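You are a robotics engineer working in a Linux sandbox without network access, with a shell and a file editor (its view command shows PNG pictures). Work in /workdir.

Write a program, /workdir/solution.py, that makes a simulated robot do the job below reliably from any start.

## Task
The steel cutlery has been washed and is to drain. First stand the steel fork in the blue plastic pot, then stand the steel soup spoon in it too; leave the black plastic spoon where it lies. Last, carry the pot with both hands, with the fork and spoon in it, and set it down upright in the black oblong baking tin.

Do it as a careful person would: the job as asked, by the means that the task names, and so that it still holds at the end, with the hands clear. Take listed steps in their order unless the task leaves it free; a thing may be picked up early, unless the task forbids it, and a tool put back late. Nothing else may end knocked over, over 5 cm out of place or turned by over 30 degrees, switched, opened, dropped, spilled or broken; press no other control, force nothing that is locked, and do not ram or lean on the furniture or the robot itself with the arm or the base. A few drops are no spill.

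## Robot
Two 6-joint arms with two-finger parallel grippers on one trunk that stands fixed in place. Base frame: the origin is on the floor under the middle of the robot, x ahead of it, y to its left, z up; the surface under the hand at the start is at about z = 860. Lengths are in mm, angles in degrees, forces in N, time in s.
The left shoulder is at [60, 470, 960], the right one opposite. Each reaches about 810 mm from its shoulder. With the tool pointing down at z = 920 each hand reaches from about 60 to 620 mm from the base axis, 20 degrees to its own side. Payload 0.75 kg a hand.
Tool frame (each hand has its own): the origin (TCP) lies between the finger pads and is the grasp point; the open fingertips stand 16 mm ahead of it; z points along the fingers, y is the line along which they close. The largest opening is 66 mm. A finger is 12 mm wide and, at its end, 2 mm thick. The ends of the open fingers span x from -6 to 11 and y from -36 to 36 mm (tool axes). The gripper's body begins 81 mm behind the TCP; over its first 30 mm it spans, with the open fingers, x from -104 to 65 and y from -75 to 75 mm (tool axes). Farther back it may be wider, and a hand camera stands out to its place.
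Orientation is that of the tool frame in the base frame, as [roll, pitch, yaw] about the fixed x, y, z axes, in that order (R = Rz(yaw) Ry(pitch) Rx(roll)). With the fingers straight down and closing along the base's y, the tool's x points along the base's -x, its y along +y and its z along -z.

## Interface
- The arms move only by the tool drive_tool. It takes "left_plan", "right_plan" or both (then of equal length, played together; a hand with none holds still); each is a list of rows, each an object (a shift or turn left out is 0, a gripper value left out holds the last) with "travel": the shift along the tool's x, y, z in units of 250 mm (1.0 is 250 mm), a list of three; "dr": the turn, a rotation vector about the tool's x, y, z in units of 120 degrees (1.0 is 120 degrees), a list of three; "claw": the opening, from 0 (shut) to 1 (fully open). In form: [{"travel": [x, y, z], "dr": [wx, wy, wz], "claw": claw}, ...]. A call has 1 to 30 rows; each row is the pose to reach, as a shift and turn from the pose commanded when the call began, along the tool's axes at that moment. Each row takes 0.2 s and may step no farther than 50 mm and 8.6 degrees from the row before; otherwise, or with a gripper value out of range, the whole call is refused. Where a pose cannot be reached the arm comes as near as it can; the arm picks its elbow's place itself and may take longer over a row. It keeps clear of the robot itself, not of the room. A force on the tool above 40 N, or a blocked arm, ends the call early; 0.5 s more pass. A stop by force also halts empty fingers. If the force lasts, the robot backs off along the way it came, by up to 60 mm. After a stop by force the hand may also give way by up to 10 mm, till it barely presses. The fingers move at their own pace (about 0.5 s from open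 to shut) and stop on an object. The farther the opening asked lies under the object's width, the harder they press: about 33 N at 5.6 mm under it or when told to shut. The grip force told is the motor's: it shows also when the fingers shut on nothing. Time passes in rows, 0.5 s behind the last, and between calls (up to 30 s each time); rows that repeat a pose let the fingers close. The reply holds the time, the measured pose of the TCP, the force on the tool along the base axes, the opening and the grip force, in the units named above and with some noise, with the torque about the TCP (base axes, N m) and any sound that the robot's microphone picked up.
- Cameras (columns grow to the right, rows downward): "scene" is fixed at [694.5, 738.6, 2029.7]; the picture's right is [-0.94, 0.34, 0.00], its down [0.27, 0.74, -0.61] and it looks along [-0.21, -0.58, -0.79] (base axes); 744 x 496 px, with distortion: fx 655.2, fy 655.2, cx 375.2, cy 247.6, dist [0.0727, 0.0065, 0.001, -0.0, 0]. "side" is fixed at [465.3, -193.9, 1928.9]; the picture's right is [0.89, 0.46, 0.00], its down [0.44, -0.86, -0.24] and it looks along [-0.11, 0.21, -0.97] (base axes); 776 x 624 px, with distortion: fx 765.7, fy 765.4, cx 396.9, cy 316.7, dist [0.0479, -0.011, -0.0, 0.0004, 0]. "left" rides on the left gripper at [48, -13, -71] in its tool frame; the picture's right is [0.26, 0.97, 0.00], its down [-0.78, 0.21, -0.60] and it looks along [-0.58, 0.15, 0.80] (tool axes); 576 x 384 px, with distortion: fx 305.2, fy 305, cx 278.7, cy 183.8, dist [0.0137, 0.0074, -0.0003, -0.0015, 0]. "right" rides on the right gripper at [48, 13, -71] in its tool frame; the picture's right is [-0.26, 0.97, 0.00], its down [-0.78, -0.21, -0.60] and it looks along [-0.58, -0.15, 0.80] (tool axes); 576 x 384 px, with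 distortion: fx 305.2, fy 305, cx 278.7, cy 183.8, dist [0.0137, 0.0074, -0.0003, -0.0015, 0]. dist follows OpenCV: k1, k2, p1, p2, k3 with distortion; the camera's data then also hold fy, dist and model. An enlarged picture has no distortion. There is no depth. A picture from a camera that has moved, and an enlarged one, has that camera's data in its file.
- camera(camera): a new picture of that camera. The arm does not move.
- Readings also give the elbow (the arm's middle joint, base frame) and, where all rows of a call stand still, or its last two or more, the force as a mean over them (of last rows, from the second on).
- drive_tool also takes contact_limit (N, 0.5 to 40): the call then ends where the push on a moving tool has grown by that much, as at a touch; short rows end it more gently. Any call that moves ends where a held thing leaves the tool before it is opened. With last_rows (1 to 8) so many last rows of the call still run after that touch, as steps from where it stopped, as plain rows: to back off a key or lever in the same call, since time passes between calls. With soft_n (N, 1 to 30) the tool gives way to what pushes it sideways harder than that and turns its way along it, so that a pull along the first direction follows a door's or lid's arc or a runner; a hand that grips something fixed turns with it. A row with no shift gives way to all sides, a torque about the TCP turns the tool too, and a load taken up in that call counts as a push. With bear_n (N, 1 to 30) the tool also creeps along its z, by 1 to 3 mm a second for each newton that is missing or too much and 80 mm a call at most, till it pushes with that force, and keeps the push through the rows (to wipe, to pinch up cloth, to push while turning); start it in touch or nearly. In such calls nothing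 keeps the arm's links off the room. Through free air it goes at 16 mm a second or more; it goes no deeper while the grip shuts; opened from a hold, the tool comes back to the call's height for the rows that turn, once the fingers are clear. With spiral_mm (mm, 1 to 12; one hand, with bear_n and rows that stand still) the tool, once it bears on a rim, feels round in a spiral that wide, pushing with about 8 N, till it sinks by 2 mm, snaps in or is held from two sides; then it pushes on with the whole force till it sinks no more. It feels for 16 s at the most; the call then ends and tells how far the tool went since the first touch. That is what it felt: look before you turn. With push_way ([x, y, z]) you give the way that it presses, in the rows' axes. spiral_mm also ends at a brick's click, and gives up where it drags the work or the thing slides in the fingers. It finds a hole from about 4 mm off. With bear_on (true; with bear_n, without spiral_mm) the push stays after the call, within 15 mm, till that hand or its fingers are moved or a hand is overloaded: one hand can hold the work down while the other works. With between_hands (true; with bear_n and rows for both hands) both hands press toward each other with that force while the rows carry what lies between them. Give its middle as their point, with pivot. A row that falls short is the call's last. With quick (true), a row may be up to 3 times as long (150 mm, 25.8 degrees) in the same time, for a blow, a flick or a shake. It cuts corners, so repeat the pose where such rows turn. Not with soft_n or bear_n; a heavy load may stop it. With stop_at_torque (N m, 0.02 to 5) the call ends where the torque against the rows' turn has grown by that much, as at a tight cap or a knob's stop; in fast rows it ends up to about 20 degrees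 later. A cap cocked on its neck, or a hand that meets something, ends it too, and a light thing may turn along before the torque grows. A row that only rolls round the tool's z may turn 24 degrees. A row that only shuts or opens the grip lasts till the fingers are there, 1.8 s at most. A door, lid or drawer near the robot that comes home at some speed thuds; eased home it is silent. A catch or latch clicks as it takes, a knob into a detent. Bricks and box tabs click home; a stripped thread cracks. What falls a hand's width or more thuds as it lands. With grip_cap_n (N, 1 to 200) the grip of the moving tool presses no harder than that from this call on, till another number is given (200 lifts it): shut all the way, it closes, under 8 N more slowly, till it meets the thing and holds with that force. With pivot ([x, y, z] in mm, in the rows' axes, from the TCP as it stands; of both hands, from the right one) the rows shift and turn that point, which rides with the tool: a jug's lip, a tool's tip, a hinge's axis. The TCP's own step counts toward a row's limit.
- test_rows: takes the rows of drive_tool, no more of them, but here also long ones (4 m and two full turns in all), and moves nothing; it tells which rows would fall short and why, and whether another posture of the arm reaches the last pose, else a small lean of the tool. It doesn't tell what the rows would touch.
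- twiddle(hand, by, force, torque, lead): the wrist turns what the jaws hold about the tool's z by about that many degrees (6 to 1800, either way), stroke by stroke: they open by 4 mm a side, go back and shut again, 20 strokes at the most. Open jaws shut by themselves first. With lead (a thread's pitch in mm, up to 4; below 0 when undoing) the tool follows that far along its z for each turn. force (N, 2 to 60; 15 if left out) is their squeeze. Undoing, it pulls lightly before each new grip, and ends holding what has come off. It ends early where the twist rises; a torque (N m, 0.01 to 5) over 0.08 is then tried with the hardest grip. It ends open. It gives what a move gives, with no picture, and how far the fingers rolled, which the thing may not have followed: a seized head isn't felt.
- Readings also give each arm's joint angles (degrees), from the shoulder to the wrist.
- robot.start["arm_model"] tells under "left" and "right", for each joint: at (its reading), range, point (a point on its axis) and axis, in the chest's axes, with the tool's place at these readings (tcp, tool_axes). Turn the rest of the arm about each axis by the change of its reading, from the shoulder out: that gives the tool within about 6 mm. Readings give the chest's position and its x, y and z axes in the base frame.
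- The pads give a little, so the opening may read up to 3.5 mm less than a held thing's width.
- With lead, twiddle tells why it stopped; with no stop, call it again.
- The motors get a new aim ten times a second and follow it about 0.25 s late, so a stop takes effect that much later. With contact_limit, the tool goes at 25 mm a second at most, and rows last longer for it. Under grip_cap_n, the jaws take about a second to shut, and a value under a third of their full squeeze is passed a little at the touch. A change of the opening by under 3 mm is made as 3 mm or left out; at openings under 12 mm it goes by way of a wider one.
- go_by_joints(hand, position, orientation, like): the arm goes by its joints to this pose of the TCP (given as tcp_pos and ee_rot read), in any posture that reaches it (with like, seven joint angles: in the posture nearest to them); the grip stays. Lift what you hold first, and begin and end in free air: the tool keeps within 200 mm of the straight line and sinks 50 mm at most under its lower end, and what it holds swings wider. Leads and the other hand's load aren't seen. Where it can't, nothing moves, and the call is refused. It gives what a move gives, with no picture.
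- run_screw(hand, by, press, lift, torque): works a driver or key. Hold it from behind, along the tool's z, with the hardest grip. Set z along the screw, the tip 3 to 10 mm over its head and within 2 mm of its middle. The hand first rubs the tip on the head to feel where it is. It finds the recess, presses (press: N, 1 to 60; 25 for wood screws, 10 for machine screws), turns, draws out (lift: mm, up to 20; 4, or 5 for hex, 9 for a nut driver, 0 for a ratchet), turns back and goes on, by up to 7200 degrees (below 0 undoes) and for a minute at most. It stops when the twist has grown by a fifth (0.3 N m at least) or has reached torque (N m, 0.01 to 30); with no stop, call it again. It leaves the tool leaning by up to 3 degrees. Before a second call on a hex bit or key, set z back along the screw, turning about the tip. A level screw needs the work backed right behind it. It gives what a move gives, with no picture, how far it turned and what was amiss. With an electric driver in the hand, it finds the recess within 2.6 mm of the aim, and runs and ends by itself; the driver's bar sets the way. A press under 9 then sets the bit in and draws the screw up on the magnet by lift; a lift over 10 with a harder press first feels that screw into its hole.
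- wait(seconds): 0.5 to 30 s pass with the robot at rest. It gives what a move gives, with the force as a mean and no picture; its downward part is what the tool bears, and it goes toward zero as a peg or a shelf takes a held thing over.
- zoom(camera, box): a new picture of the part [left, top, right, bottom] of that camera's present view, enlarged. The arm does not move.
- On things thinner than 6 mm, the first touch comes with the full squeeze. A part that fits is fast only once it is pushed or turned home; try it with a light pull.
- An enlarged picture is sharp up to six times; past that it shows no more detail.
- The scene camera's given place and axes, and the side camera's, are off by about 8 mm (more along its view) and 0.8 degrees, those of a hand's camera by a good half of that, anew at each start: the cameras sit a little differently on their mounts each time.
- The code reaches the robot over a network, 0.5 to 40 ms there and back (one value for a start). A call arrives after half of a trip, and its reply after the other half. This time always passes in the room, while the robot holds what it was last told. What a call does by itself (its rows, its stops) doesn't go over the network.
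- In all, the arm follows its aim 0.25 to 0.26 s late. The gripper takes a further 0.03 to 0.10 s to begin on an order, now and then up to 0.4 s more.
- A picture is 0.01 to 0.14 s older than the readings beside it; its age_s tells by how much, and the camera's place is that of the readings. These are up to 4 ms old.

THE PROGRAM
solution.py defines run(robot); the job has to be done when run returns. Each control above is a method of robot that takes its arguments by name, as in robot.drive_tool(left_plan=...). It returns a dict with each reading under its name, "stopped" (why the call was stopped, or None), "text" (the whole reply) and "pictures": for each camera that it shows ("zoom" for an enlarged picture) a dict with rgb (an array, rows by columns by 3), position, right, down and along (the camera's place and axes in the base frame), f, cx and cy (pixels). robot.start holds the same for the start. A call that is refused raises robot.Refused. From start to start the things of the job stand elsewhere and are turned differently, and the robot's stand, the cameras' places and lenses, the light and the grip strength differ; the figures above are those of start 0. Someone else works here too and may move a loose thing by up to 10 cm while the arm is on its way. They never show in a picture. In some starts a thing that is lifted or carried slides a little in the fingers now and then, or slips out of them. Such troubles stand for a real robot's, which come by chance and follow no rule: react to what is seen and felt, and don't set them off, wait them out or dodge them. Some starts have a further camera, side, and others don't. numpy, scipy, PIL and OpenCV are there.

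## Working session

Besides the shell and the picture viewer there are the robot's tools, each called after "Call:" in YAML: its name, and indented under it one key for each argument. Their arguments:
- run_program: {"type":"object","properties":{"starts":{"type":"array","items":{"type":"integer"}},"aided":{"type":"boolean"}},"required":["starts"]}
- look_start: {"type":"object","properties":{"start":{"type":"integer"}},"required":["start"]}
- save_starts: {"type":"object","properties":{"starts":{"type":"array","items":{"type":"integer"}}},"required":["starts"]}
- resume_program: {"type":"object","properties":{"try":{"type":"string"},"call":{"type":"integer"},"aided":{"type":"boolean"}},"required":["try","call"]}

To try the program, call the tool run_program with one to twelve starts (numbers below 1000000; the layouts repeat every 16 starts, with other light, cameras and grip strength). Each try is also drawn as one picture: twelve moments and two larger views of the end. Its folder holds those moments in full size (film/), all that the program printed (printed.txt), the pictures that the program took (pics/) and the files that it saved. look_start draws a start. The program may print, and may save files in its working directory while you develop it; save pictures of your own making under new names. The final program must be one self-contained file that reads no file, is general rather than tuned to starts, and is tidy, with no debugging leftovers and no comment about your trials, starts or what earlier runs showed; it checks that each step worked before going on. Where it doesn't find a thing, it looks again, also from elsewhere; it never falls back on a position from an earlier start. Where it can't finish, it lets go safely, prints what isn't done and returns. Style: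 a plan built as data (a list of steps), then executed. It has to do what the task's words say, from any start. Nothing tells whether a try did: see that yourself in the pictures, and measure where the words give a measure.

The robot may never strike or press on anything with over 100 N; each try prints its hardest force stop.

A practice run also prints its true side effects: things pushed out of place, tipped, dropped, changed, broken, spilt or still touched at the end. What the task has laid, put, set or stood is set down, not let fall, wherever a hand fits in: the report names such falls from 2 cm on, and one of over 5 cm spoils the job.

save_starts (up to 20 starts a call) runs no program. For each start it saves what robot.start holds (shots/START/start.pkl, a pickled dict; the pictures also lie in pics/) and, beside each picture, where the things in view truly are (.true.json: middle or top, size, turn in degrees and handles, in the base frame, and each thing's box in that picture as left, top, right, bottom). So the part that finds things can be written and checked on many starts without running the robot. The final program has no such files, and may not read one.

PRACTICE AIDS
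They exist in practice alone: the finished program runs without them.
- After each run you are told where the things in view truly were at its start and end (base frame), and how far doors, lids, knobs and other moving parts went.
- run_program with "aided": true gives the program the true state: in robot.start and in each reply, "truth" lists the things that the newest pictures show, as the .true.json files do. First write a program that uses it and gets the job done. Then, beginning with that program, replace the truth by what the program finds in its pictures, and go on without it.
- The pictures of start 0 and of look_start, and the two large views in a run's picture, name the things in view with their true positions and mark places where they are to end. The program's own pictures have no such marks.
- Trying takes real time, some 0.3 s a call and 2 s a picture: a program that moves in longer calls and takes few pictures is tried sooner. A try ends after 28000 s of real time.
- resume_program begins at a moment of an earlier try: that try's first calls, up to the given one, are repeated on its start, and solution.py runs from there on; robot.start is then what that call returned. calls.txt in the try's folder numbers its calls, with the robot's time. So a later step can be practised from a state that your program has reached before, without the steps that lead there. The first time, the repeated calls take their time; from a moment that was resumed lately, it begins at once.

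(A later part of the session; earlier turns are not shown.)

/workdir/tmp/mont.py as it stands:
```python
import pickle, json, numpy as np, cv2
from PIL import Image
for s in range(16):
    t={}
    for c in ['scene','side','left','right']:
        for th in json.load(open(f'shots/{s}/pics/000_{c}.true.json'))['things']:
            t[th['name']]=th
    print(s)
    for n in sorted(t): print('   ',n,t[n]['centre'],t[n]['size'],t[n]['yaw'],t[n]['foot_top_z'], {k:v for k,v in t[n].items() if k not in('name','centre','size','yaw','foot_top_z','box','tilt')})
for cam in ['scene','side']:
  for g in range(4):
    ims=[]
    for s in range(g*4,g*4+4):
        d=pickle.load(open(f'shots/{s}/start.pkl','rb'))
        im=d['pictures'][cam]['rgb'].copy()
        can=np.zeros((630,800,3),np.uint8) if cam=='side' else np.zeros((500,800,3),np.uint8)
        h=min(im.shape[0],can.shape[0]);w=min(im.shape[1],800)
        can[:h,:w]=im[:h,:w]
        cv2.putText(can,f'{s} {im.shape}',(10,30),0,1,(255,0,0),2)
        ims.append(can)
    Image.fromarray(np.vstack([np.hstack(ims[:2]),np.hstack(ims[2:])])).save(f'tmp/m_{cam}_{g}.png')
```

```bash
cd /workdir && cat src/b_vision.py
```

```text
# ---------------------------------------------------------------- vision

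class View:
    """A picture together with the geometry of its camera."""

    def __init__(self, picture):
        self.rgb = np.asarray(picture["rgb"], np.float32)
        self.eye = np.array(picture["position"], float)
        self.axes = np.array([picture["right"], picture["down"], picture["along"]], float)
        self.focal = np.array([picture["f"], picture.get("fy", picture["f"])], float)
        self.middle = np.array([picture["cx"], picture["cy"]], float)
        self.dist = np.array(picture.get("dist", np.zeros(5)), float)
        self.clear = np.ones(self.rgb.shape[:2], np.float32)
        self.logs = np.log(cv2.GaussianBlur(self.rgb, (0, 0), 0.7) + 10.0)

    def project(self, points):
        local = (np.asarray(points, float) - self.eye) @ self.axes.T
        flat = np.clip(local[..., :2] / np.maximum(local[..., 2:], 1.0), -4.0, 4.0)
        x, y = flat[..., 0], flat[..., 1]
        k1, k2, p1, p2, k3 = self.dist
        r2 = np.minimum(x * x + y * y, 2.0)
        gain = 1 + r2 * (k1 + r2 * (k2 + r2 * k3))
        bent = np.stack([x * gain + 2 * p1 * x * y + p2 * (r2 + 2 * x * x),
                         y * gain + 2 * p2 * x * y + p1 * (r2 + 2 * y * y)], -1)
        return bent * self.focal + self.middle

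    def at_height(self, pixel, z):
        """Where the ray of a pixel meets the level plane at z."""
        flat = cv2.undistortPoints(np.array([[(pixel - self.middle) / self.focal]]), np.eye(3), self.dist)
        ray = np.append(flat.ravel(), 1.0) @ self.axes
        return self.eye + ray * (z - self.eye[2]) / ray[2]

    def scale_at(self, point):
        """Pixels to a millimetre at this point."""
        return self.focal[0] / max((point - self.eye) @ self.axes[2], 30.0)

    def silhouette(self, points):
        mask = np.zeros(self.clear.shape, np.uint8)
        cv2.fillConvexPoly(mask, cv2.convexHull(np.round(self.project(points)).astype(np.int32)), 1)
        return mask

    def hide(self, points, margin):
        """Leave out of account what a convex body covers, and so many pixels round it."""
        size = 2 * int(margin) + 1
        self.clear[cv2.dilate(self.silhouette(points), np.ones((size, size), np.uint8)) > 0] = 0.0

    def without(self, points, margin):
        twin = copy(self)
        twin.clear = self.clear.copy()
        twin.hide(points, margin)
        return twin


def sample(image, pixels):
    pixels = np.asarray(pixels, np.float32)
    return cv2.remap(image, pixels[..., 0], pixels[..., 1], cv2.INTER_LINEAR)


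def is_blue(rgb):
    red, green, blue = np.moveaxis(rgb, -1, 0)
    return (blue > 1.45 * red + 12) & (green > 0.3 * blue) & (blue > 0.95 * green) & (blue > 40)


def is_orange(rgb):
    red, green, blue = np.moveaxis(rgb, -1, 0)
    return (red > 70) & (green < 0.84 * red) & (green > 0.42 * red) & (blue < 0.88 * green)


# How much an edge looks like that of a thing, from the logarithms of the colours on its two sides.

def pot_edge(inside, outside):
    step = inside - outside
    bluer = (step[..., 2] - step[..., 0]) * (outside[..., 2] - outside[..., 0] < 0.45)
    return np.clip(bluer, 0.0, None) * (inside[..., 2] > inside[..., 0] - 0.05)


def dark_edge(inside, outside):
    return np.clip(outside[..., 0] - inside[..., 0], 0.0, None) * (inside[..., 0] < 4.95)


def steel_edge(inside, outside):
    step = inside - outside
    on_orange = outside[..., 0] - outside[..., 1] > 0.14
    return np.where(on_orange, np.clip(4.0 * (step[..., 1] - step[..., 0]), 0.0, None), 0.4 * norm(step))


def border_points(view, pose, corners, count):
    """Points spread along a closed outline, in the thing's axes, each with a second one a little on."""
    ends = np.roll(corners, -1, 0)
    lengths = np.sqrt(norm(view.project(pose.place(ends)) - view.project(pose.place(corners)))
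                      * norm(ends - corners))
    reached = np.cumsum(lengths)
    marks = (np.arange(count) + 0.5) / count * reached[-1]
    edge = np.searchsorted(reached, marks)
    along = (ends - corners)[edge]
    points = ends[edge] - along * ((reached[edge] - marks) / lengths[edge])[:, None]
    return points, points + along / norm(along)[:, None] * 0.1


def body_border(body, count=160):
    def border(view, pose):
        return border_points(view, pose, body[ConvexHull(view.project(pose.place(body))).vertices], count)
    return border


def piece_border(kind):
    def border(view, pose):
        corners = OUTLINES[kind]
        if (view.eye - pose.at) @ pose.axes[:, 2] > 0:
            corners = corners[::-1]
        return border_points(view, pose, corners, 220)
    return border


def edge_profiles(view, pose, border, edge, reach):
    """The strength of the edge at each pixel step across a thing's border."""
    points, onward = border(view, pose)
    pixels = view.project(pose.place(points))
    along = view.project(pose.place(onward)) - pixels
    outward = along[:, ::-1] * [1, -1] / (norm(along)[:, None] + 1e-9)
    steps = np.arange(-reach - 2, reach + 3)
    lines = pixels[:, None] + steps[:, None] * outward[:, None]
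    colours, clear = sample(view.logs, lines), sample(view.clear, lines) > 0.99
    strength = edge(colours[:, :-4], colours[:, 4:]) + edge(colours[:, 1:-3], colours[:, 3:-1])
    clear = clear[:, :-4] & clear[:, 4:]
    return points, pixels, outward, strength * clear, clear[:, reach]


@dataclass
class Fit:
    pose: Pose
    seen: float          # the share of the border that is in clear view
    support: float       # the share of that where the picture has its edge

    def good(self, seen=0.35, support=0.6):
        return self.seen >= seen and self.support >= support


def fit_outline(view, guess, border, edge, spread, reaches, pivot=(0.0, 0.0, 0.0), start=None):
    """Fit a thing's border to the edges in a picture.

    spread: how far it may be from the guess, along and about its own axes at the pivot.
    reaches: how far to seek the edges in each round, in mm.
    """
    spread, pivot = np.array(spread, float), np.array(pivot, float)

    def posed(change):
        swing = turn(*change[3:] * spread[3:])
        return guess.then(Pose(pivot + change[:3] * spread[:3] - swing @ pivot, swing))

    change = np.zeros(6)
    scale = view.scale_at(guess.place(pivot))
    for reach_mm in reaches:
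        reach = max(int(round(reach_mm * scale)), 3)
        points, pixels, outward, strength, clear = edge_profiles(view, posed(change), border, edge, reach)
        steps = np.arange(-reach, reach + 1)
        best = np.argmax(strength / (1 + (steps / reach) ** 2), 1)
        found = strength[np.arange(len(best)), best] > 0.3
        if found.sum() < 12:
            return Fit(guess, float(clear.mean()), 0.0)
        weights = strength[found] ** 2 * (np.abs(np.arange(len(steps)) - best[found, None]) <= 1)
        targets = pixels[found] + outward[found] * (weights @ steps / weights.sum(1))[:, None]

        def misses(change):
            gaps = view.project(posed(change).place(points[found])) - targets
            return (gaps * outward[found]).sum(1)

        def costs(change, slack=max(reach / 4, 1.0)):
            miss = misses(change) / slack
            return np.append(0.8 * np.sign(miss) * np.sqrt(np.log1p(miss * miss)), change)

        change = least_squares(costs, change, max_nfev=15).x
    close = np.abs(misses(change)) < max(1.6, 0.9 * scale)
    return Fit(posed(change), float(clear.mean()), float((close & clear[found]).sum() / max(clear.sum(), 1)))


class Overhead:
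    """What a view shows of a level plane, as a map with x down its rows and y along its columns."""

    def __init__(self, view, area, height, pitch):
        self.corner, self.pitch, self.height = np.array(area[::2]), pitch, height
        x, y = np.meshgrid(np.arange(*area[:2], pitch), np.arange(*area[2:], pitch), indexing="ij")
        pixels = view.project(np.stack([x, y, np.full_like(x, COUNTER_Z + height)], -1))
        self.rgb = sample(cv2.GaussianBlur(view.rgb, (0, 0), 0.7), pixels)
        self.clear = (sample(view.clear, pixels) > 0.99) & ~is_blue(self.rgb)

    def classes(self):
        """Maps of what is steel and of what is black: 1 where it is, -1 where it isn't, 0 where unknown."""
        logs = np.log(self.rgb + 8.0)
        tones = np.dstack([logs[..., 1] - logs[..., 0], logs[..., 1]])
        bare = counter = is_orange(self.rgb) & self.clear
        if counter.sum() < 100:
            return np.zeros(bare.shape, np.float32), np.zeros(bare.shape, np.float32)
        for width in (25.0, 12.0, 8.0):
            weight = bare.astype(np.float32)[..., None]
            total = cv2.GaussianBlur(np.dstack([tones * weight, weight]), (0, 0), width / self.pitch)
            usual = (total[..., :2] + 1e-3 * np.median(tones[counter], 0)) / (total[..., 2:] + 1e-3)
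            paler, brighter = np.moveaxis(tones - usual, -1, 0)
            bare = counter & (paler < 0.04)
        dark = np.clip((-0.62 - brighter) / 0.25, 0.0, 1.0)
        steel = np.clip((paler - 0.03) / 0.05, 0.0, 1.0) * (1 - dark)
        return tuple(((2 * share - 1) * self.clear).astype(np.float32) for share in (steel, dark))

    def search(self, evidence, outline, surround, headings, keep=1):
        """The best places of a flat outline: evidence within it and none around.  Scores reach 1."""
        middle = (outline.max(0) + outline.min(0)) / 2
        half = int((norm(outline - middle).max() + surround) / self.pitch) + 2
        shape = [cv2.getOptimalDFTSize(size + half + 1) for size in np.maximum(evidence.shape, half)]
        spectrum = rfft2(evidence, shape)
        best = np.full(evidence.shape, -1.0, np.float32)
        best_heading = np.zeros(evidence.shape, np.float32)
        for heading in headings:
            corners = ((outline - middle) @ turn(0, 0, heading).T)[:, 1::-1] / self.pitch + half
            inside = np.zeros((2 * half + 1,) * 2, np.uint8)
            cv2.fillPoly(inside, [np.round(corners * 16).astype(np.int32)], 1, shift=4)
            around = (cv2.distanceTransform(1 - inside, cv2.DIST_L2, 3) * self.pitch < surround) & (inside == 0)
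            kernel = (inside / inside.sum() - around / around.sum()).astype(np.float32) / 2
            score = irfft2(spectrum * rfft2(kernel[::-1, ::-1], shape), shape)
            score = score[half:half + best.shape[0], half:half + best.shape[1]]
            best_heading[score > best] = heading
            best = np.maximum(best, score)
        places = []
        for _ in range(keep):
            cell = np.unravel_index(best.argmax(), best.shape)
            centre = on_counter(*self.corner + np.array(cell) * self.pitch, best_heading[cell], self.height)
            places.append((float(best[cell]), centre.then(Pose(-middle * [1, 1, 0]))))
            cv2.circle(best, (int(cell[1]), int(cell[0])), int(25 / self.pitch), -1.0, -1)
        return places


def area_round(point, half):
    return point[0] - half, point[0] + half, point[1] - half, point[1] + half


def middle_of(piece):
    return piece.place([PIECE_LENGTH / 2, 0, 0])


def spot_pot(view, area=WORK_AREA):
    """Roughly where the pot stands: the blue patch over the counter that is nearest to its size."""
    mask = cv2.morphologyEx((is_blue(view.rgb) * view.clear).astype(np.uint8), cv2.MORPH_CLOSE,
                            np.ones((7, 7), np.uint8))
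    count, _, stats, centres = cv2.connectedComponentsWithStats(mask)
    places = []
    for size, centre in zip(stats[1:, cv2.CC_STAT_AREA], centres[1:]):
        x, y, _ = view.at_height(centre, COUNTER_Z + 0.58 * POT_HEIGHT)
        if size > 80 and area[0] < x < area[1] and area[2] < y < area[3]:
            pot = on_counter(x, y)
            share = size / max((view.silhouette(pot.place(POT_BODY)) * view.clear).sum(), 1)
            places.append((min(share, 1 / share), pot))
    share, pot = max(places, key=lambda place: place[0], default=(0.0, None))
    return pot if share > 0.3 else None


def fit_pot(view, guess, spread=(30, 30, 6, 1, 1, 0.01), reaches=(20, 12, 6, 3, 2)):
    return fit_outline(view, guess, body_border(POT_BODY), pot_edge, spread, reaches, (0, 0, POT_HEIGHT / 2))


def fit_tin(view, guess, reaches=(14, 8, 4, 3)):
    return fit_outline(view, guess, body_border(TIN_BODY, 240), dark_edge, (20, 20, 6, 0.5, 0.5, 6), reaches)


def find_tin(view):
    overhead = Overhead(view, (WORK_AREA[0], WORK_AREA[1] + 80, *WORK_AREA[2:]), 0.7 * TIN_HEIGHT, 4.0)
    other = np.where(is_orange(overhead.rgb) & (overhead.rgb[..., 0] > 130), -1.0, 1.0) * overhead.clear
    rim = rounded_box(TIN_HALF, 25.0, 0.0)
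    score, tin = overhead.search(other.astype(np.float32), rim, 24.0, range(0, 180, 3))[0]
    fit = fit_tin(view, on_counter(*tin.at[:2], tin.heading))
    return fit.pose if score > 0.4 and fit.good(0.4, 0.5) else None


def find_pieces(view, kinds, area=WORK_AREA, pitch=1.5):
    """Scored places of the kinds of cutlery named, best first."""
    overhead = Overhead(view, area, PIECE_TOP, pitch)
    steel, black = overhead.classes()
    return {kind: overhead.search(black if kind == "black spoon" else steel, OUTLINES[kind], 9.0,
                                  range(0, 360, 3), keep=3) for kind in kinds}


def fit_fingers(view, tool, gap):
    """How far the fingertips lie from where the hand camera's given place would have them."""
    def border(view, pose):
        parts = [body_border(finger_body(side, gap, FINGER_SECTIONS[:2]), 300)(view, pose) for side in (-1, 1)]
        points, onward = (np.vstack(part) for part in zip(*parts))
        return points[points[:, 2] > -8], onward[points[:, 2] > -8]
    return fit_outline(view, tool, border, dark_edge, (5, 5, 5, 0.4, 0.4, 0.4), (9, 5, 2, 1, 1), (0, 0, FINGERTIP))
```

```bash
cd /workdir && cat src/c_arm.py
```

```text
# ---------------------------------------------------------------- arms

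def box_points(*spans, pitch=14.0):
    grids = [np.linspace(low, high, int(np.ceil((high - low) / pitch)) + 1) for low, high in spans]
    return np.array(list(product(*grids)))


# The hand without its fingers, in tool axes: rail, carriage, motor, housing and camera.
HAND_BODY = np.vstack([
    box_points((-22, 22), (-76, 76), (-102, -76)),
    box_points((-36, 33), (-40, 40), (-104, -90)),
    box_points((-38, 28), (-28, 28), (-200, -104), pitch=22),
    box_points((-116, -36), (-24, 24), (-142, -103), pitch=18),
    box_points((22, 66), (-23, 23), (-96, -68)),
])
LINK_RADIUS = 48.0
STIFFNESS = np.array([2.8, 5.0, 6.0, 1.5, 2.5, 1.0])       # N m for a degree, shoulder to wrist


def hand_points(gap):
    fingers = [finger_body(side, gap).reshape(-1, 4, 3) for side in (-1, 1)]
    return np.vstack([HAND_BODY] + [np.linspace(a, b, 6).reshape(-1, 3)
                                    for finger in fingers for a, b in zip(finger, finger[1:])])


def about(axis, angle):
    c, s = np.cos(np.radians(angle)), np.sin(np.radians(angle))
    if axis == "z":
        return np.array([[c, -s, 0], [s, c, 0], [0, 0, 1]])
    return np.array([[c, 0, s], [0, 1, 0], [-s, 0, c]])


def pointing(heading, pitch=0.0):
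    """Tool axes with the fingers down and -x toward the heading, then swung toward it by pitch."""
    return about("z", heading) @ about("y", 180.0 - pitch)


class Arm:
    """One arm's kinematics, and what was last asked of it."""

    def __init__(self, hand, start):
        model = start["arm_model"][hand]
        chest = Pose(np.array(start["chest position"]), np.array(start["chest axes"]).T)
        shoulder, elbow, wrist, tcp = chest.place([model["point"][i] for i in (1, 3, 5)] + [model["tcp"]])
        self.hand, self.side = hand, 1.0 if hand == "right" else -1.0
        self.shoulder = shoulder
        self.upper, self.fore, self.tool = norm(elbow - shoulder), norm(wrist - elbow), norm(tcp - wrist)
        self.crank = np.degrees(np.arccos((elbow - shoulder)[2] / self.upper)) - model["at"][1]
        self.limits = np.delete(np.array(model["range"]), 2, 0)
        self.read(start)
        self.forget_aim()
        self.claw = 1.0

    def read(self, reply):
        axes = Rotation.from_euler("xyz", reply[self.hand + "_ee_rot"], degrees=True).as_matrix()
        self.pose = Pose(np.array(reply[self.hand + "_tcp_pos"], float), axes)
        self.joints = np.delete(np.array(reply[self.hand + "_joint angles"], float), 2)
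        self.gap = reply[self.hand + "_finger_gap"]

    def forget_aim(self):
        """After a stop the robot is commanded to where it is."""
        self.command, self.aim = self.pose, self.joints
        self.sense, self.push = np.zeros(6), np.zeros(3)

    def skeleton(self, joints):
        """The elbow, the wrist and the tool's pose."""
        waist = about("z", self.side * joints[0])
        elbow = self.shoulder + waist @ about("y", joints[1] + self.crank)[:, 2] * self.upper
        axes = waist @ about("y", joints[1] + joints[2])
        wrist = elbow + axes[:, 2] * self.fore
        axes = axes @ about("z", self.side * joints[3]) @ about("y", joints[4]) @ about("z", self.side * joints[5])
        return elbow, wrist, Pose(wrist + axes[:, 2] * self.tool, axes)

    def forward(self, joints):
        return self.skeleton(joints)[2]

    def stretch(self, pose):
        return norm(pose.at - pose.axes[:, 2] * self.tool - self.shoulder)

    def inverse(self, pose):
        """The joint angles for a pose, elbow up and wrist bent forward; None where out of reach."""
        way = pose.at - pose.axes[:, 2] * self.tool - self.shoulder
        far = norm(way)
        if not 90.0 < far < self.upper + self.fore - 4.0:
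            return None
        slope = np.arccos(way[2] / far)
        upper = slope - np.arccos((self.upper ** 2 + far ** 2 - self.fore ** 2) / (2 * self.upper * far))
        fore = slope + np.arccos((self.fore ** 2 + far ** 2 - self.upper ** 2) / (2 * self.fore * far))
        waist, upper, fore = heading_of(way), np.degrees(upper) - self.crank, np.degrees(fore)
        rest = (about("z", waist) @ about("y", fore)).T @ pose.axes
        roll, bend, spin = np.degrees([np.arctan2(rest[1, 2], rest[0, 2]), np.arccos(np.clip(rest[2, 2], -1, 1)),
                                       np.arctan2(rest[2, 1], -rest[2, 0])])
        return np.array([self.side * waist, upper, fore - upper, self.side * roll, bend, self.side * spin])

    def leeway(self, poses):
        """The fewest degrees that the joints keep from their limits and from a straight wrist."""
        joints = [self.inverse(pose) for pose in poses]
        if any(each is None for each in joints) or np.abs(np.diff(joints, axis=0)).max(initial=0) > 90:
            return -90.0
        joints = np.array(joints)
        return min((joints - self.limits[:, 0]).min(), (self.limits[:, 1] - joints).min(), joints[:, 4].min() - 15)

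    def lag(self, joints):
        """How far the joints rest from their command: sag by gravity, and friction against the last motion."""
        upper, fore = np.radians([joints[1] + self.crank, joints[1] + joints[2]])
        outward = self.forward(joints).axes[:, 2] @ level(self.side * joints[0])
        load = np.sin(upper) + 0.6 * np.sin(fore) + 0.1 * outward
        sag = np.array([0.0, 0.17 + 1.03 * load, 0.4, 0.0, 0.06, 0.0])
        friction = np.array([0.14, 0.52 + 0.52 * load, 0.37, 0.14, 0.22, 0.1])
        return sag - 0.92 * friction * self.sense

    def command_for(self, joints):
        """The pose to command so that the arm comes to these joint angles, pressing with self.push."""
        self.sense = np.clip(self.sense + (joints - self.aim) / 0.06, -1.0, 1.0)
        self.aim = joints
        offset = -self.lag(joints)
        if self.push.any():
            at = self.forward(joints).at
            levers = np.array([self.forward(joints + step).at - at for step in np.eye(6) * 0.1]) / np.radians(100.0)
            offset += levers @ self.push / STIFFNESS
        return self.forward(np.clip(joints + offset, *self.limits.T))

    def line(self, goal, step):
        """Joint angles along the straight way from the present aim to a pose."""
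        begin = self.forward(self.aim)
        count = int(max(norm(goal.at - begin.at) / step, norm(turn_of(goal.axes @ begin.axes.T)) / 5.0)) + 1
        path = [self.inverse(begin.toward(goal, share)) for share in np.linspace(0, 1, count + 1)[1:]]
        if any(joints is None for joints in path) or np.abs(np.diff([self.aim, *path], axis=0)).max() > 60:
            raise Setback(f"the {self.hand} hand cannot reach that far")
        return path

    def links(self, joints):
        elbow, wrist, _ = self.skeleton(joints)
        return np.vstack([np.linspace(self.shoulder, elbow, 8)[3:], np.linspace(elbow, wrist, 10)])


@dataclass
class Room:
    """What is known to stand in the hands' way."""
    pot: Pose = None
    tin: Pose = None
    standing: dict = field(default_factory=dict)           # kind of piece: the heading of its lean

    def clearance(self, points):
        gaps = [np.full(len(points), 200.0)]
        if self.pot is not None:
            local = points - self.pot.at
            gaps.append(outside(norm(local[:, :2]) - POT_RADIUS, local[:, 2] - POT_HEIGHT))
            for heading in self.standing.values():
                handle = np.linspace(level(heading) * 40 + UP * POT_HEIGHT, level(heading) * 72 + UP * 178, 5)
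                gaps.append(norm(local[:, None] - handle).min(1) - 22.0)
        if self.tin is not None:
            local = self.tin.inverse().place(points)
            gaps.append(outside(*(np.abs(local[:, :2]) - TIN_HALF).T, local[:, 2] - TIN_HEIGHT))
        return np.min(gaps, 0)


def outside(*excesses):
    """The signed distance from a solid, from how far a point lies beyond each of its bounds."""
    excesses = np.stack(excesses, -1)
    return norm(np.maximum(excesses, 0.0)) + np.minimum(excesses.max(-1), 0.0)


class Rig:
    """The robot's two arms and its cameras."""

    def __init__(self, robot):
        self.robot = robot
        self.arms = {hand: Arm(hand, robot.start) for hand in HANDS}
        self.fixed_cameras = [name for name in ("scene", "side") if name in robot.start["pictures"]]
        self.wide = {name: View(robot.start["pictures"][name]) for name in self.fixed_cameras}
        self.mount_errors = {hand: [] for hand in HANDS}
        for hand, arm in self.arms.items():
            self.hand_view(arm, robot.start["pictures"][hand])

    def other(self, arm):
        return self.arms["left" if arm.hand == "right" else "right"]

    def drive(self, paths, claw=None, hold=1, **options):
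        """Play joint paths, one to an arm, together."""
        count = max(len(path) for path in paths.values())
        commands = {}
        for arm, path in paths.items():
            path = np.array([arm.aim, *path])
            marks = np.linspace(0, len(path) - 1, count + 1)
            path = np.array([np.interp(marks, np.arange(len(path)), column) for column in path.T]).T
            first = path[0] + np.clip(path[1] - path[0], -0.13, 0.13)      # takes up the friction
            commands[arm] = [arm.command] + [arm.command_for(joints) for joints in (first, *path[1:])]
            arm.claw = arm.claw if claw is None else float(np.clip(claw, 0.0, 1.0))
        rows = []
        for index in range(count + 1):
            steps = [poses[index].inverse().then(poses[index + 1]) for poses in commands.values()]
            parts = int(max(max(norm(step.at) / 45.0, norm(turn_of(step.axes)) / 8.0) for step in steps)) + 1
            rows += [{arm: poses[index].toward(poses[index + 1], (part + 1) / parts) for arm, poses in commands.items()}
                     for part in range(parts)]
        rows += rows[-1:] * hold
        for begin in range(0, len(rows), 30):
            self.send(rows[begin:begin + 30], options)

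    def send(self, rows, options):
        plans = {}
        for arm in rows[0]:
            steps = [arm.command.inverse().then(row[arm]) for row in rows]
            plans[arm.hand + "_plan"] = [{"travel": (step.at / 250.0).tolist(), "claw": arm.claw,
                                          "dr": (turn_of(step.axes) / 120.0).tolist()} for step in steps]
        reply = self.robot.drive_tool(**plans, **options)
        for arm in self.arms.values():
            arm.read(reply)
        for arm, pose in rows[-1].items():
            arm.command = pose
            if reply["stopped"]:
                arm.forget_aim()
        if reply["stopped"]:
            raise Setback(reply["stopped"])

    def move(self, goals, step=25.0, **options):
        """Go straight to a pose with each of these arms."""
        self.drive({arm: arm.line(goal, step) for arm, goal in goals.items()}, **options)

    def settle(self, goals, step=15.0, within=2.0, **options):
        """Go straight to the poses, and make up for what the readings show to be missing."""
        self.move(goals, step, **options)
        for _ in range(2):
            misses = {arm: goal.at - arm.pose.at for arm, goal in goals.items()}
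            if max(norm(miss) for miss in misses.values()) < within:
                break
            self.move({arm: arm.forward(arm.aim).shifted(np.clip(miss, -6, 6)) for arm, miss in misses.items()})

    def grip(self, arms, claw, **options):
        self.drive({arm: [arm.aim] for arm in arms}, claw=claw, hold=5, **options)

    def path_clearance(self, arm, path, room, load=()):
        """The least distance of the arm, its hand and its load from the room and from the other arm."""
        other = self.other(arm)
        bodies = ((cKDTree(other.forward(other.aim).place(hand_points(FULL_GAP))), 10.0),
                  (cKDTree(other.links(other.aim)), LINK_RADIUS + 10.0))
        shape = np.vstack([hand_points(arm.gap), *load])
        hand = np.vstack([arm.forward(joints).place(shape) for joints in path])
        links = np.vstack([arm.links(joints) for joints in path])
        gaps = []
        for points, radius in ((hand, 0.0), (links, LINK_RADIUS)):
            gaps += [room.clearance(points).min() - radius, points[:, 2].min() - COUNTER_Z - radius]
            gaps += [tree.query(points, distance_upper_bound=200.0)[0].min() - girth - radius for tree, girth in bodies]
        return min(gaps)

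    def route(self, arm, begin, end, room, load=()):
        """A path through joint space, arched as high as it needs to be, and its clearance."""
        span = np.abs(end - begin)
        count = int(max(span[:3].max() / 3.0, span[3:].sum() / 7.0, 3))
        shares = (1 - np.cos(np.linspace(0, np.pi, int(1.3 * count) + 1)))[:, None] / 2
        wanted = min(self.path_clearance(arm, [begin, end], room, load) - 3.0, 40.0)
        routes = []
        for arch in (0.0, 8.0, 16.0, 26.0):
            path = begin + (end - begin) * shares - arch * np.sqrt(np.sin(np.pi * shares).clip(0)) * np.eye(6)[1]
            path = np.clip(path, *(arm.limits + [2.0, -2.0]).T)
            routes.append((self.path_clearance(arm, path[::2], room, load), path[1:]))
            if routes[-1][0] >= wanted:
                break
        return max(routes, key=lambda route: route[0])

    def travel(self, arm, goal, room, load=(), **options):
        """Go through free air to a pose, however the wrist has to turn for it."""
        end = arm.inverse(goal)
        if end is None:
            raise Setback(f"the {arm.hand} hand cannot reach that far")
        clearance, path = self.route(arm, arm.aim, end, room, load)
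        if clearance < min(8.0, self.path_clearance(arm, [arm.aim], room, load) - 3.0):
            raise Setback(f"no clear way for the {arm.hand} hand")
        self.drive({arm: path}, **options)

    def look(self, camera):
        picture = self.robot.camera(camera=camera)["pictures"][camera]
        return self.hand_view(self.arms[camera], picture) if camera in HANDS else View(picture)

    def look_closely(self, camera, points):
        """An enlarged picture of these points from a fixed camera; None if they are out of its view."""
        wide = self.wide[camera]
        pixels, size = wide.project(points), wide.clear.shape[::-1]
        low, high = np.clip([pixels.min(0), pixels.max(0)], 0, size).astype(int)
        if (high - low).min() < 20:
            return None
        return View(self.robot.zoom(camera=camera, box=[*low.tolist(), *high.tolist()])["pictures"]["zoom"])

    def hand_view(self, arm, picture):
        """A hand camera's view, set right by where it shows the fingertips, with the fingers left out."""
        view, errors = View(picture), self.mount_errors[arm.hand]
        if arm.gap > 30.0 and arm.gap > arm.claw * FULL_GAP - 2.0 and arm.gap < arm.claw * FULL_GAP + 2.0:
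            fit = fit_fingers(view, arm.pose, arm.gap)
            if fit.good(0.9, 0.75):
                errors.append(arm.pose.inverse().then(fit.pose).place([0, 0, FINGERTIP]) - [0, 0, FINGERTIP])
        if errors:
            view.eye -= arm.pose.axes @ np.median(errors, 0)
        for side in (-1, 1):
            view.hide(arm.pose.place(finger_body(side, arm.gap)), 4 if errors else 14)
        return view
```

View /workdir/start0/pics/000_scene.png

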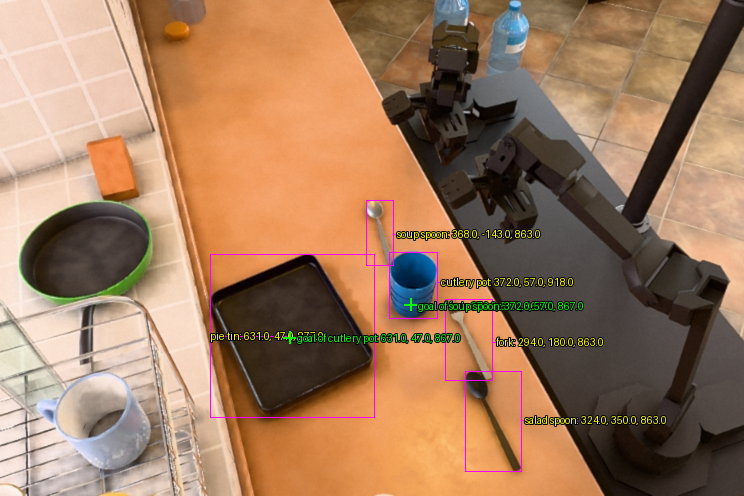

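View /workdir/start0/pics/000_side.png

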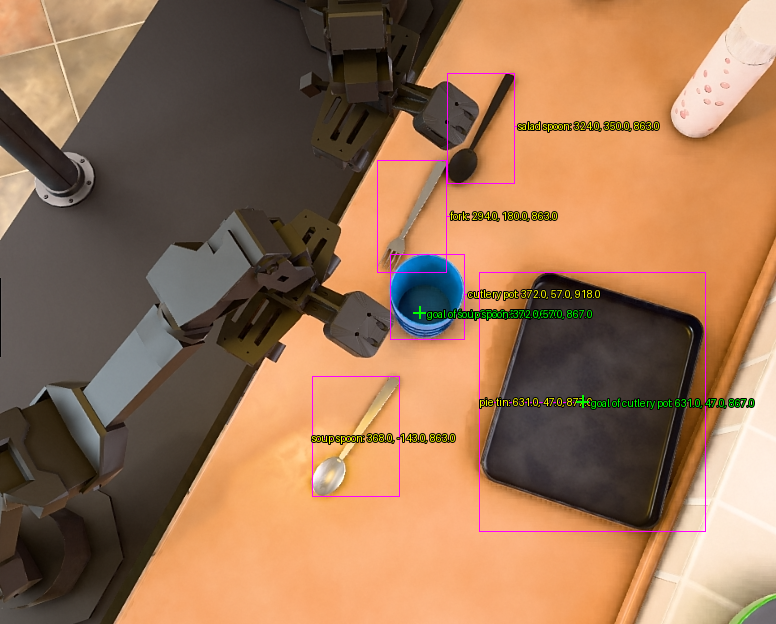

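```bash
cd /workdir && cat devlib.py exp3.py tmp/tv.py tmp/tf.py mont.py; ls shots/0 shots/0/pics runs/002_start0 runs/002_start0/pics runs/005_start0 runs/005_start0/pics; cat shots/0/pics/*scene.true.json
```

```text
import numpy as np, pickle, time
from scipy.spatial.transform import Rotation as Rot, Slerp
np.set_printoptions(precision=1, suppress=True, linewidth=160)
def R_of(rpy): return Rot.from_euler('xyz', rpy, degrees=True).as_matrix()
def rpy_of(R): return Rot.from_matrix(R).as_euler('xyz', degrees=True)
def rv(v): return Rot.from_rotvec(np.radians(np.array(v,float))).as_matrix()
def down(heading, pitch=0.0):
    """tool down, -x toward heading; pitch>0 leans z toward -x"""
    return rv([0,0,heading]) @ np.diag([-1.,1,-1]) @ rv([0,-pitch,0])
def project(pic, P):
    P=np.atleast_2d(P)-pic['position']
    x=P@pic['right']/(P@pic['along']); y=P@pic['down']/(P@pic['along'])
    k=pic.get('dist',np.zeros(5)); r2=x*x+y*y
    g=1+k[0]*r2+k[1]*r2*r2+k[4]*r2**3
    xd=x*g+2*k[2]*x*y+k[3]*(r2+2*x*x); yd=y*g+k[2]*(r2+2*y*y)+2*k[3]*x*y
    return np.stack([pic['f']*xd+pic['cx'], pic.get('fy',pic['f'])*yd+pic['cy']],-1)
class Rig:
    def __init__(s, robot):
        s.r=robot; s.last=robot.start; s.cmd={h:s.pose(h) for h in ('left','right')}; s.log=[]; s.claw={'left':1.,'right':1.}
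    def pose(s,h): return np.array(s.last[h+'_tcp_pos']), R_of(s.last[h+'_ee_rot'])
    def show(s,h,tag=''):
        p,R=s.pose(h); cp,cR=s.cmd[h]; L=s.last
        print(f"{tag} {h} t={L['time']} p={p} dp={p-cp} dR={np.degrees(Rot.from_matrix(R@cR.T).as_rotvec())} F={L[h+'_contact_force']} T={L[h+'_wrist_torque']} gap={L[h+'_finger_gap']} g={L[h+'_gripper_force']} q={L[h+'_joint angles']} stop={L['stopped']}")
    def joints(s,h,p,R,**k):
        s.last=s.r.go_by_joints(hand=h,position=[float(v) for v in p],orientation=[float(v) for v in rpy_of(R)],**k); s.cmd[h]=(np.array(p,float),R); return s.last
    def rows(s,h,poses,claw=None):
        p0,R0=s.cmd[h]
        return [dict(travel=(R0.T@(p-p0)/250).tolist(), dr=(np.degrees(Rot.from_matrix(R0.T@R).as_rotvec())/120).tolist(), **({} if claw is None else {'claw':claw})) for p,R in poses]
    def line(s,h,p,R,n):
        p0,R0=s.cmd[h]; w=Rot.from_matrix(R@R0.T).as_rotvec()
        return [(p0+(np.array(p)-p0)*t, Rot.from_rotvec(w*t).as_matrix()@R0) for t in np.arange(1,n+1)/n]
    def go(s,goals,step=30,turn=7,hold=1,claw=None,**k):
        n=1
        for h,(p,R) in goals.items():
            p0,R0=s.cmd[h]
            n=max(n,int(np.ceil(np.linalg.norm(np.array(p)-p0)/step)),int(np.ceil(np.degrees(Rot.from_matrix(R@R0.T).magnitude())/turn)))
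        paths={h:s.line(h,p,R,n)+[(np.array(p,float),R)]*hold for h,(p,R) in goals.items()}
        return s.play(paths,claw,**k)
    def play(s,paths,claw=None,**k):
        n=len(next(iter(paths.values())))
        for i in range(0,n,30):
            s.last=s.r.drive_tool(**{h+'_plan':s.rows(h,P[i:i+30],claw) for h,P in paths.items()},**k)
            for h,P in paths.items(): s.cmd[h]=P[i:i+30][-1]
            if s.last['stopped']:
                print('STOPPED',s.last['text'])
                for h in paths: s.cmd[h]=s.pose(h)
                break
        return s.last
    def pic(s,cam,tag='',box=None):
        if box is not None:
            H,W=s.r.start['pictures'][cam]['rgb'].shape[:2]; box=np.clip(box,0,[W,H,W,H])
        r=s.r.camera(camera=cam) if box is None else s.r.zoom(camera=cam,box=[int(v) for v in box])
        pic=list(r['pictures'].values())[0]
        s.log.append(dict(tag=tag,cam=cam,pic=pic,read={k:v for k,v in {**s.last,**r}.items() if k!='pictures'}))
        s.lastpic=r
        return pic
    def save(s,name='log.pkl'): pickle.dump(s.log,open(name,'wb'))
SG={'left':-1,'right':1}; SH={'left':np.array([60,470,960.]),'right':np.array([60,-470,960.])}
L1,L2,L3,BEND=305.9,300.0,199.8,11.31
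def fk(h,q):
    s=SG[h]; a,b=np.radians(q[1]+BEND),np.radians(q[1]+q[2])
    W=SH[h]+rv([0,0,s*q[0]])@np.array([L1*np.sin(a)+L2*np.sin(b),0,L1*np.cos(a)+L2*np.cos(b)])
    R=rv([0,0,s*q[0]])@rv([0,q[1]+q[2],0])@rv([0,0,s*q[3]])@rv([0,q[4],0])@rv([0,0,s*q[5]])
    return W+L3*R[:,2],R
def ik(h,p,R):
    s=SG[h]; w=np.array(p)-L3*R[:,2]-SH[h]; d=np.linalg.norm(w)
    if d>L1+L2: return None
    hd=np.degrees(np.arctan2(w[1],w[0])); el=np.degrees(np.arccos(w[2]/d))
    a=el-np.degrees(np.arccos((L1*L1+d*d-L2*L2)/(2*L1*d))); b=el+np.degrees(np.arccos((L2*L2+d*d-L1*L1)/(2*L2*d)))
    M=(rv([0,0,hd])@rv([0,b,0])).T@R
    q4,q5,q6=Rot.from_matrix(M).as_euler('ZYZ',degrees=True)
    return np.array([s*hd,a-BEND,b-a+BEND,s*q4,q5,s*q6])
def q_of(read,h): return np.delete(np.array(read[h+'_joint angles']),2)
def jac(h,q):
    p,R=fk(h,q); J=np.zeros((6,6))
    for i in range(6):
        d=np.zeros(6); d[i]=0.01; p2,R2=fk(h,q+d); J[:3,i]=(p2-p)/np.radians(0.01)/1000; J[3:,i]=Rot.from_matrix(R2@R.T).as_rotvec()/np.radians(0.01)
    return J
def show2(g,tag=''):
    for h in ('left','right'):
        p,R=g.pose(h); cp,cR=g.cmd[h]; L=g.last; q=q_of(L,h); qc=ik(h,cp,cR)
        tau=jac(h,q).T@np.r_[L[h+'_contact_force'],L[h+'_wrist_torque']]
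        print(f"{tag} {h[0]} p={p} dp={p-cp} F={L[h+'_contact_force']} gap={L[h+'_finger_gap']} g={L[h+'_gripper_force']} dq={np.round(q-qc,1) if qc is not None else None} tau={tau}")
def truth(g,n='cutlery pot'):
    g.pic('side','t')
    for t in g.lastpic['truth']:
        if t['name']==n: return t
def run(robot):
    g=Rig(robot)
    T={t['name']:t for t in robot.start['truth']}
    c=np.array(T['cutlery pot']['centre']); c[2]=950
    HD={'left':-75,'right':75}; Rs={h:down(HD[h],65) for h in HD}
    u={h:np.array([np.cos(np.radians(HD[h])),np.sin(np.radians(HD[h])),0]) for h in HD}
    def goal(c,off): return {h:(c-u[h]*(42+off),Rs[h]) for h in HD}
    def settle(goals,n=3):
        for i in range(n):
            G={}
            for h,(p,R) in goals.items():
                mp,mR=g.pose(h); cp,cR=g.cmd[h]; G[h]=(cp+(p-mp),R@mR.T@cR)
            g.go(G); show2(g,'settle')
    for h,(p,R) in goal(c+[0,0,130],70).items(): g.joints(h,p,R)
    show2(g,'high')
    g.go(goal(c+[0,0,20],70)); show2(g,'low')
    settle(goal(c,70))
    for h in HD: g.pic(h,'stand')
    for k in range(3):
        g.go({h:(g.cmd[h][0]+u[h]*20,g.cmd[h][1]) for h in HD},step=8); show2(g,'in')
    settle(goal(c,8),2)
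    for h in HD: g.pic(h,'near')
    print(truth(g))
    for k in range(6):
        g.go({h:(g.cmd[h][0]+np.array([0,SG[h]*5,0]),g.cmd[h][1]) for h in HD},step=3); show2(g,f'sq{k}')
    print(truth(g))
    for h in HD: g.pic(h,'sq')
    cc=project(robot.start['pictures']['scene'],c)[0]
    g.pic('scene','sq',[cc[0]-120,cc[1]-90,cc[0]+120,cc[1]+90])
    for k in range(5):
        g.go({h:(g.cmd[h][0]+np.array([0,0,15]),g.cmd[h][1]) for h in HD},step=5); show2(g,f'up{k}'); print(truth(g))
    for k in range(5):
        g.go({h:(g.cmd[h][0]+np.array([42,-5,0]),g.cmd[h][1]) for h in HD},step=8); show2(g,f'fw{k}'); print(truth(g))
    g.save()
import sys,pickle,json,time; sys.path.insert(0,'.')
exec(open('src/a_head.py').read()+open('src/b_vision.py').read())
np.set_printoptions(precision=1,suppress=True,linewidth=170)
def truths(s):
    t={}
    for c in ['scene','side','left','right']:
        for th in json.load(open(f'shots/{s}/pics/000_{c}.true.json'))['things']: t[th['name']]=th
    return t
NM={'fork':'fork','spoon':'soup spoon','black spoon':'salad spoon'}
if __name__=='__main__':
  for s in range(16):
    d=pickle.load(open(f'shots/{s}/start.pkl','rb')); t=truths(s)
    for cam in ('scene','side'):
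        t0=time.time(); v=View(d['pictures'][cam]); o=f'{s} {cam} '
        p=spot_pot(v)
        if p:
            f=fit_pot(v,p); o+=f"pot {f.pose.at-[*t['cutlery pot']['centre'][:2],860]} {f.support:.2f} "; v=v.without(f.pose.place(POT_BODY),2)
        tin=find_tin(v)
        o+=f"tin {tin.at-[*t['pie tin']['centre'][:2],860]} {(tin.heading-t['pie tin']['yaw']+90)%180-90:.0f} " if tin else 'NO TIN '
        r=find_pieces(v,OUTLINES)
        for k in r:
            sc,P=r[k][0]; T=t[NM[k]]
            o+=f"| {k[:2]} {sc:.2f} ({r[k][1][0]:.2f}) {(middle_of(P)-T['centre'])[:2].round()} {wrapped(P.heading-T['yaw']):.0f}"
        print(o,f'{time.time()-t0:.1f}s')
import sys,pickle,json,time; sys.path.insert(0,'.')
exec(open('src/a_head.py').read()+open('src/b_vision.py').read()+open('src/c_arm.py').read())
np.set_printoptions(precision=1,suppress=True,linewidth=170)
from mont import mont
ims=[];E=[]
for s in range(16):
    d=pickle.load(open(f'shots/{s}/start.pkl','rb')); o=f'{s}'
    for h in HANDS:
        arm=Arm(h,d); v=View(d['pictures'][h]); f=fit_fingers(v,arm.pose,arm.gap)
        rel=arm.pose.inverse().then(f.pose); e=rel.place([0,0,16])-[0,0,16]; E.append(e)
        o+=f' {h} {e} {turn_of(rel.axes)} seen {f.seen:.2f} sup {f.support:.2f} cam {arm.pose.inverse().place(v.eye)}'
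        if s in (0,5,9):
            im=v.rgb.astype(np.uint8).copy()
            for side in (-1,1):
                cv2.polylines(im,[cv2.convexHull(np.round(v.project(f.pose.place(finger_body(side,arm.gap)))).astype(np.int32))],True,(0,255,0),1)
            ims.append(im[...,::-1])
    print(o)
print(np.mean(E,0),np.std(E,0)); print(arm.upper,arm.fore,arm.tool,arm.crank)
mont(ims,'tmp/a.png',3,576)
import sys, numpy as np, cv2
def mont(ims, out, cols=3, w=600):
    ims=[cv2.imread(i) if isinstance(i,str) else i for i in ims]
    ims=[cv2.resize(i,(w,int(i.shape[0]*w/i.shape[1])),interpolation=cv2.INTER_AREA) for i in ims]
    rows=[]
    for k in range(0,len(ims),cols):
        r=ims[k:k+cols]; h=max(i.shape[0] for i in r)
        r=[np.pad(i,((0,h-i.shape[0]),(0,0),(0,0))) for i in r]+[np.zeros((h,w,3),np.uint8)]*(cols-len(r))
        rows.append(np.hstack(r))
    cv2.imwrite(out,np.vstack(rows))
if __name__=='__main__':
    ims=[]
    for f in sys.argv[4:]:
        i=cv2.imread(f); cv2.putText(i,'/'.join(f.split('/')[-3::2])[:-4],(5,20),0,0.6,(0,255,0),2); ims.append(i)
    mont(ims,sys.argv[1],int(sys.argv[2]),int(sys.argv[3]))
runs/002_start0:
calls.txt
film
film.png
log.pkl
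pics
printed.txt
solution.py

runs/002_start0/pics:
000_left.json
000_left.png
000_right.json
000_right.png
000_scene.json
000_scene.png
000_side.json
000_side.png
003_scene.json
003_scene.png
004_zoom.json
004_zoom.png
005_zoom.json
005_zoom.png
006_zoom.json
006_zoom.png
007_side.json
007_side.png
008_zoom.json
008_zoom.png
009_zoom.json
009_zoom.png
010_zoom.json
010_zoom.png
012_left.json
012_left.png
014_left.json
014_left.png
017_left.json
017_left.png
034_left.json
034_left.png
035_zoom.json
035_zoom.png
036_zoom.json
036_zoom.png
039_left.json
039_left.png
042_left.json
042_left.png
044_left.json
044_left.png

runs/005_start0:
calls.txt
film
film.png
log.pkl
pics
printed.txt
solution.py

runs/005_start0/pics:
000_left.json
000_left.png
000_right.json
000_right.png
000_scene.json
000_scene.png
000_side.json
000_side.png
008_left.json
008_left.png
009_right.json
009_right.png
016_left.json
016_left.png
017_right.json
017_right.png
018_side.json
018_side.png
027_side.json
027_side.png
028_left.json
028_left.png
029_right.json
029_right.png
030_zoom.json
030_zoom.png
032_side.json
032_side.png
034_side.json
034_side.png
036_side.json
036_side.png
039_side.json
039_side.png
041_side.json
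041_side.png
043_side.json
043_side.png
046_side.json
046_side.png
048_side.json
048_side.png
050_side.json
050_side.png
053_side.json
053_side.png

shots/0:
pics
start.pkl

shots/0/pics:
000_left.json
000_left.png
000_left.true.json
000_right.json
000_right.png
000_right.true.json
000_scene.json
000_scene.png
000_scene.true.json
000_side.json
000_side.png
000_side.true.json
{"time_s": 0.0, "things": [{"name": "fork", "centre": [294.0, 180.0, 863.0], "size": [190.0, 20.0, 8.0], "yaw": -90.0, "tilt": 1, "foot_top_z": [857.0, 868.0], "box": [445, 299, 492, 380]}, {"name": "cutlery pot", "centre": [372.0, 57.0, 918.0], "size": [96.0, 91.0, 115.0], "yaw": -92.0, "tilt": 0, "foot_top_z": [860.0, 975.0], "box": [389, 252, 437, 318]}, {"name": "soup spoon", "centre": [368.0, -143.0, 863.0], "size": [190.0, 30.0, 8.0], "yaw": -97.0, "tilt": 1, "foot_top_z": [857.0, 868.0], "box": [366, 200, 393, 265]}, {"name": "pie tin", "centre": [631.0, 47.0, 877.0], "size": [300.0, 240.0, 35.0], "yaw": 99.0, "tilt": 0, "foot_top_z": [860.0, 895.0], "box": [210, 254, 374, 417]}, {"name": "salad spoon", "centre": [324.0, 350.0, 863.0], "size": [200.0, 32.0, 8.0], "yaw": -90.0, "tilt": 1, "foot_top_z": [857.0, 868.0], "box": [465, 371, 521, 471]}]}
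```

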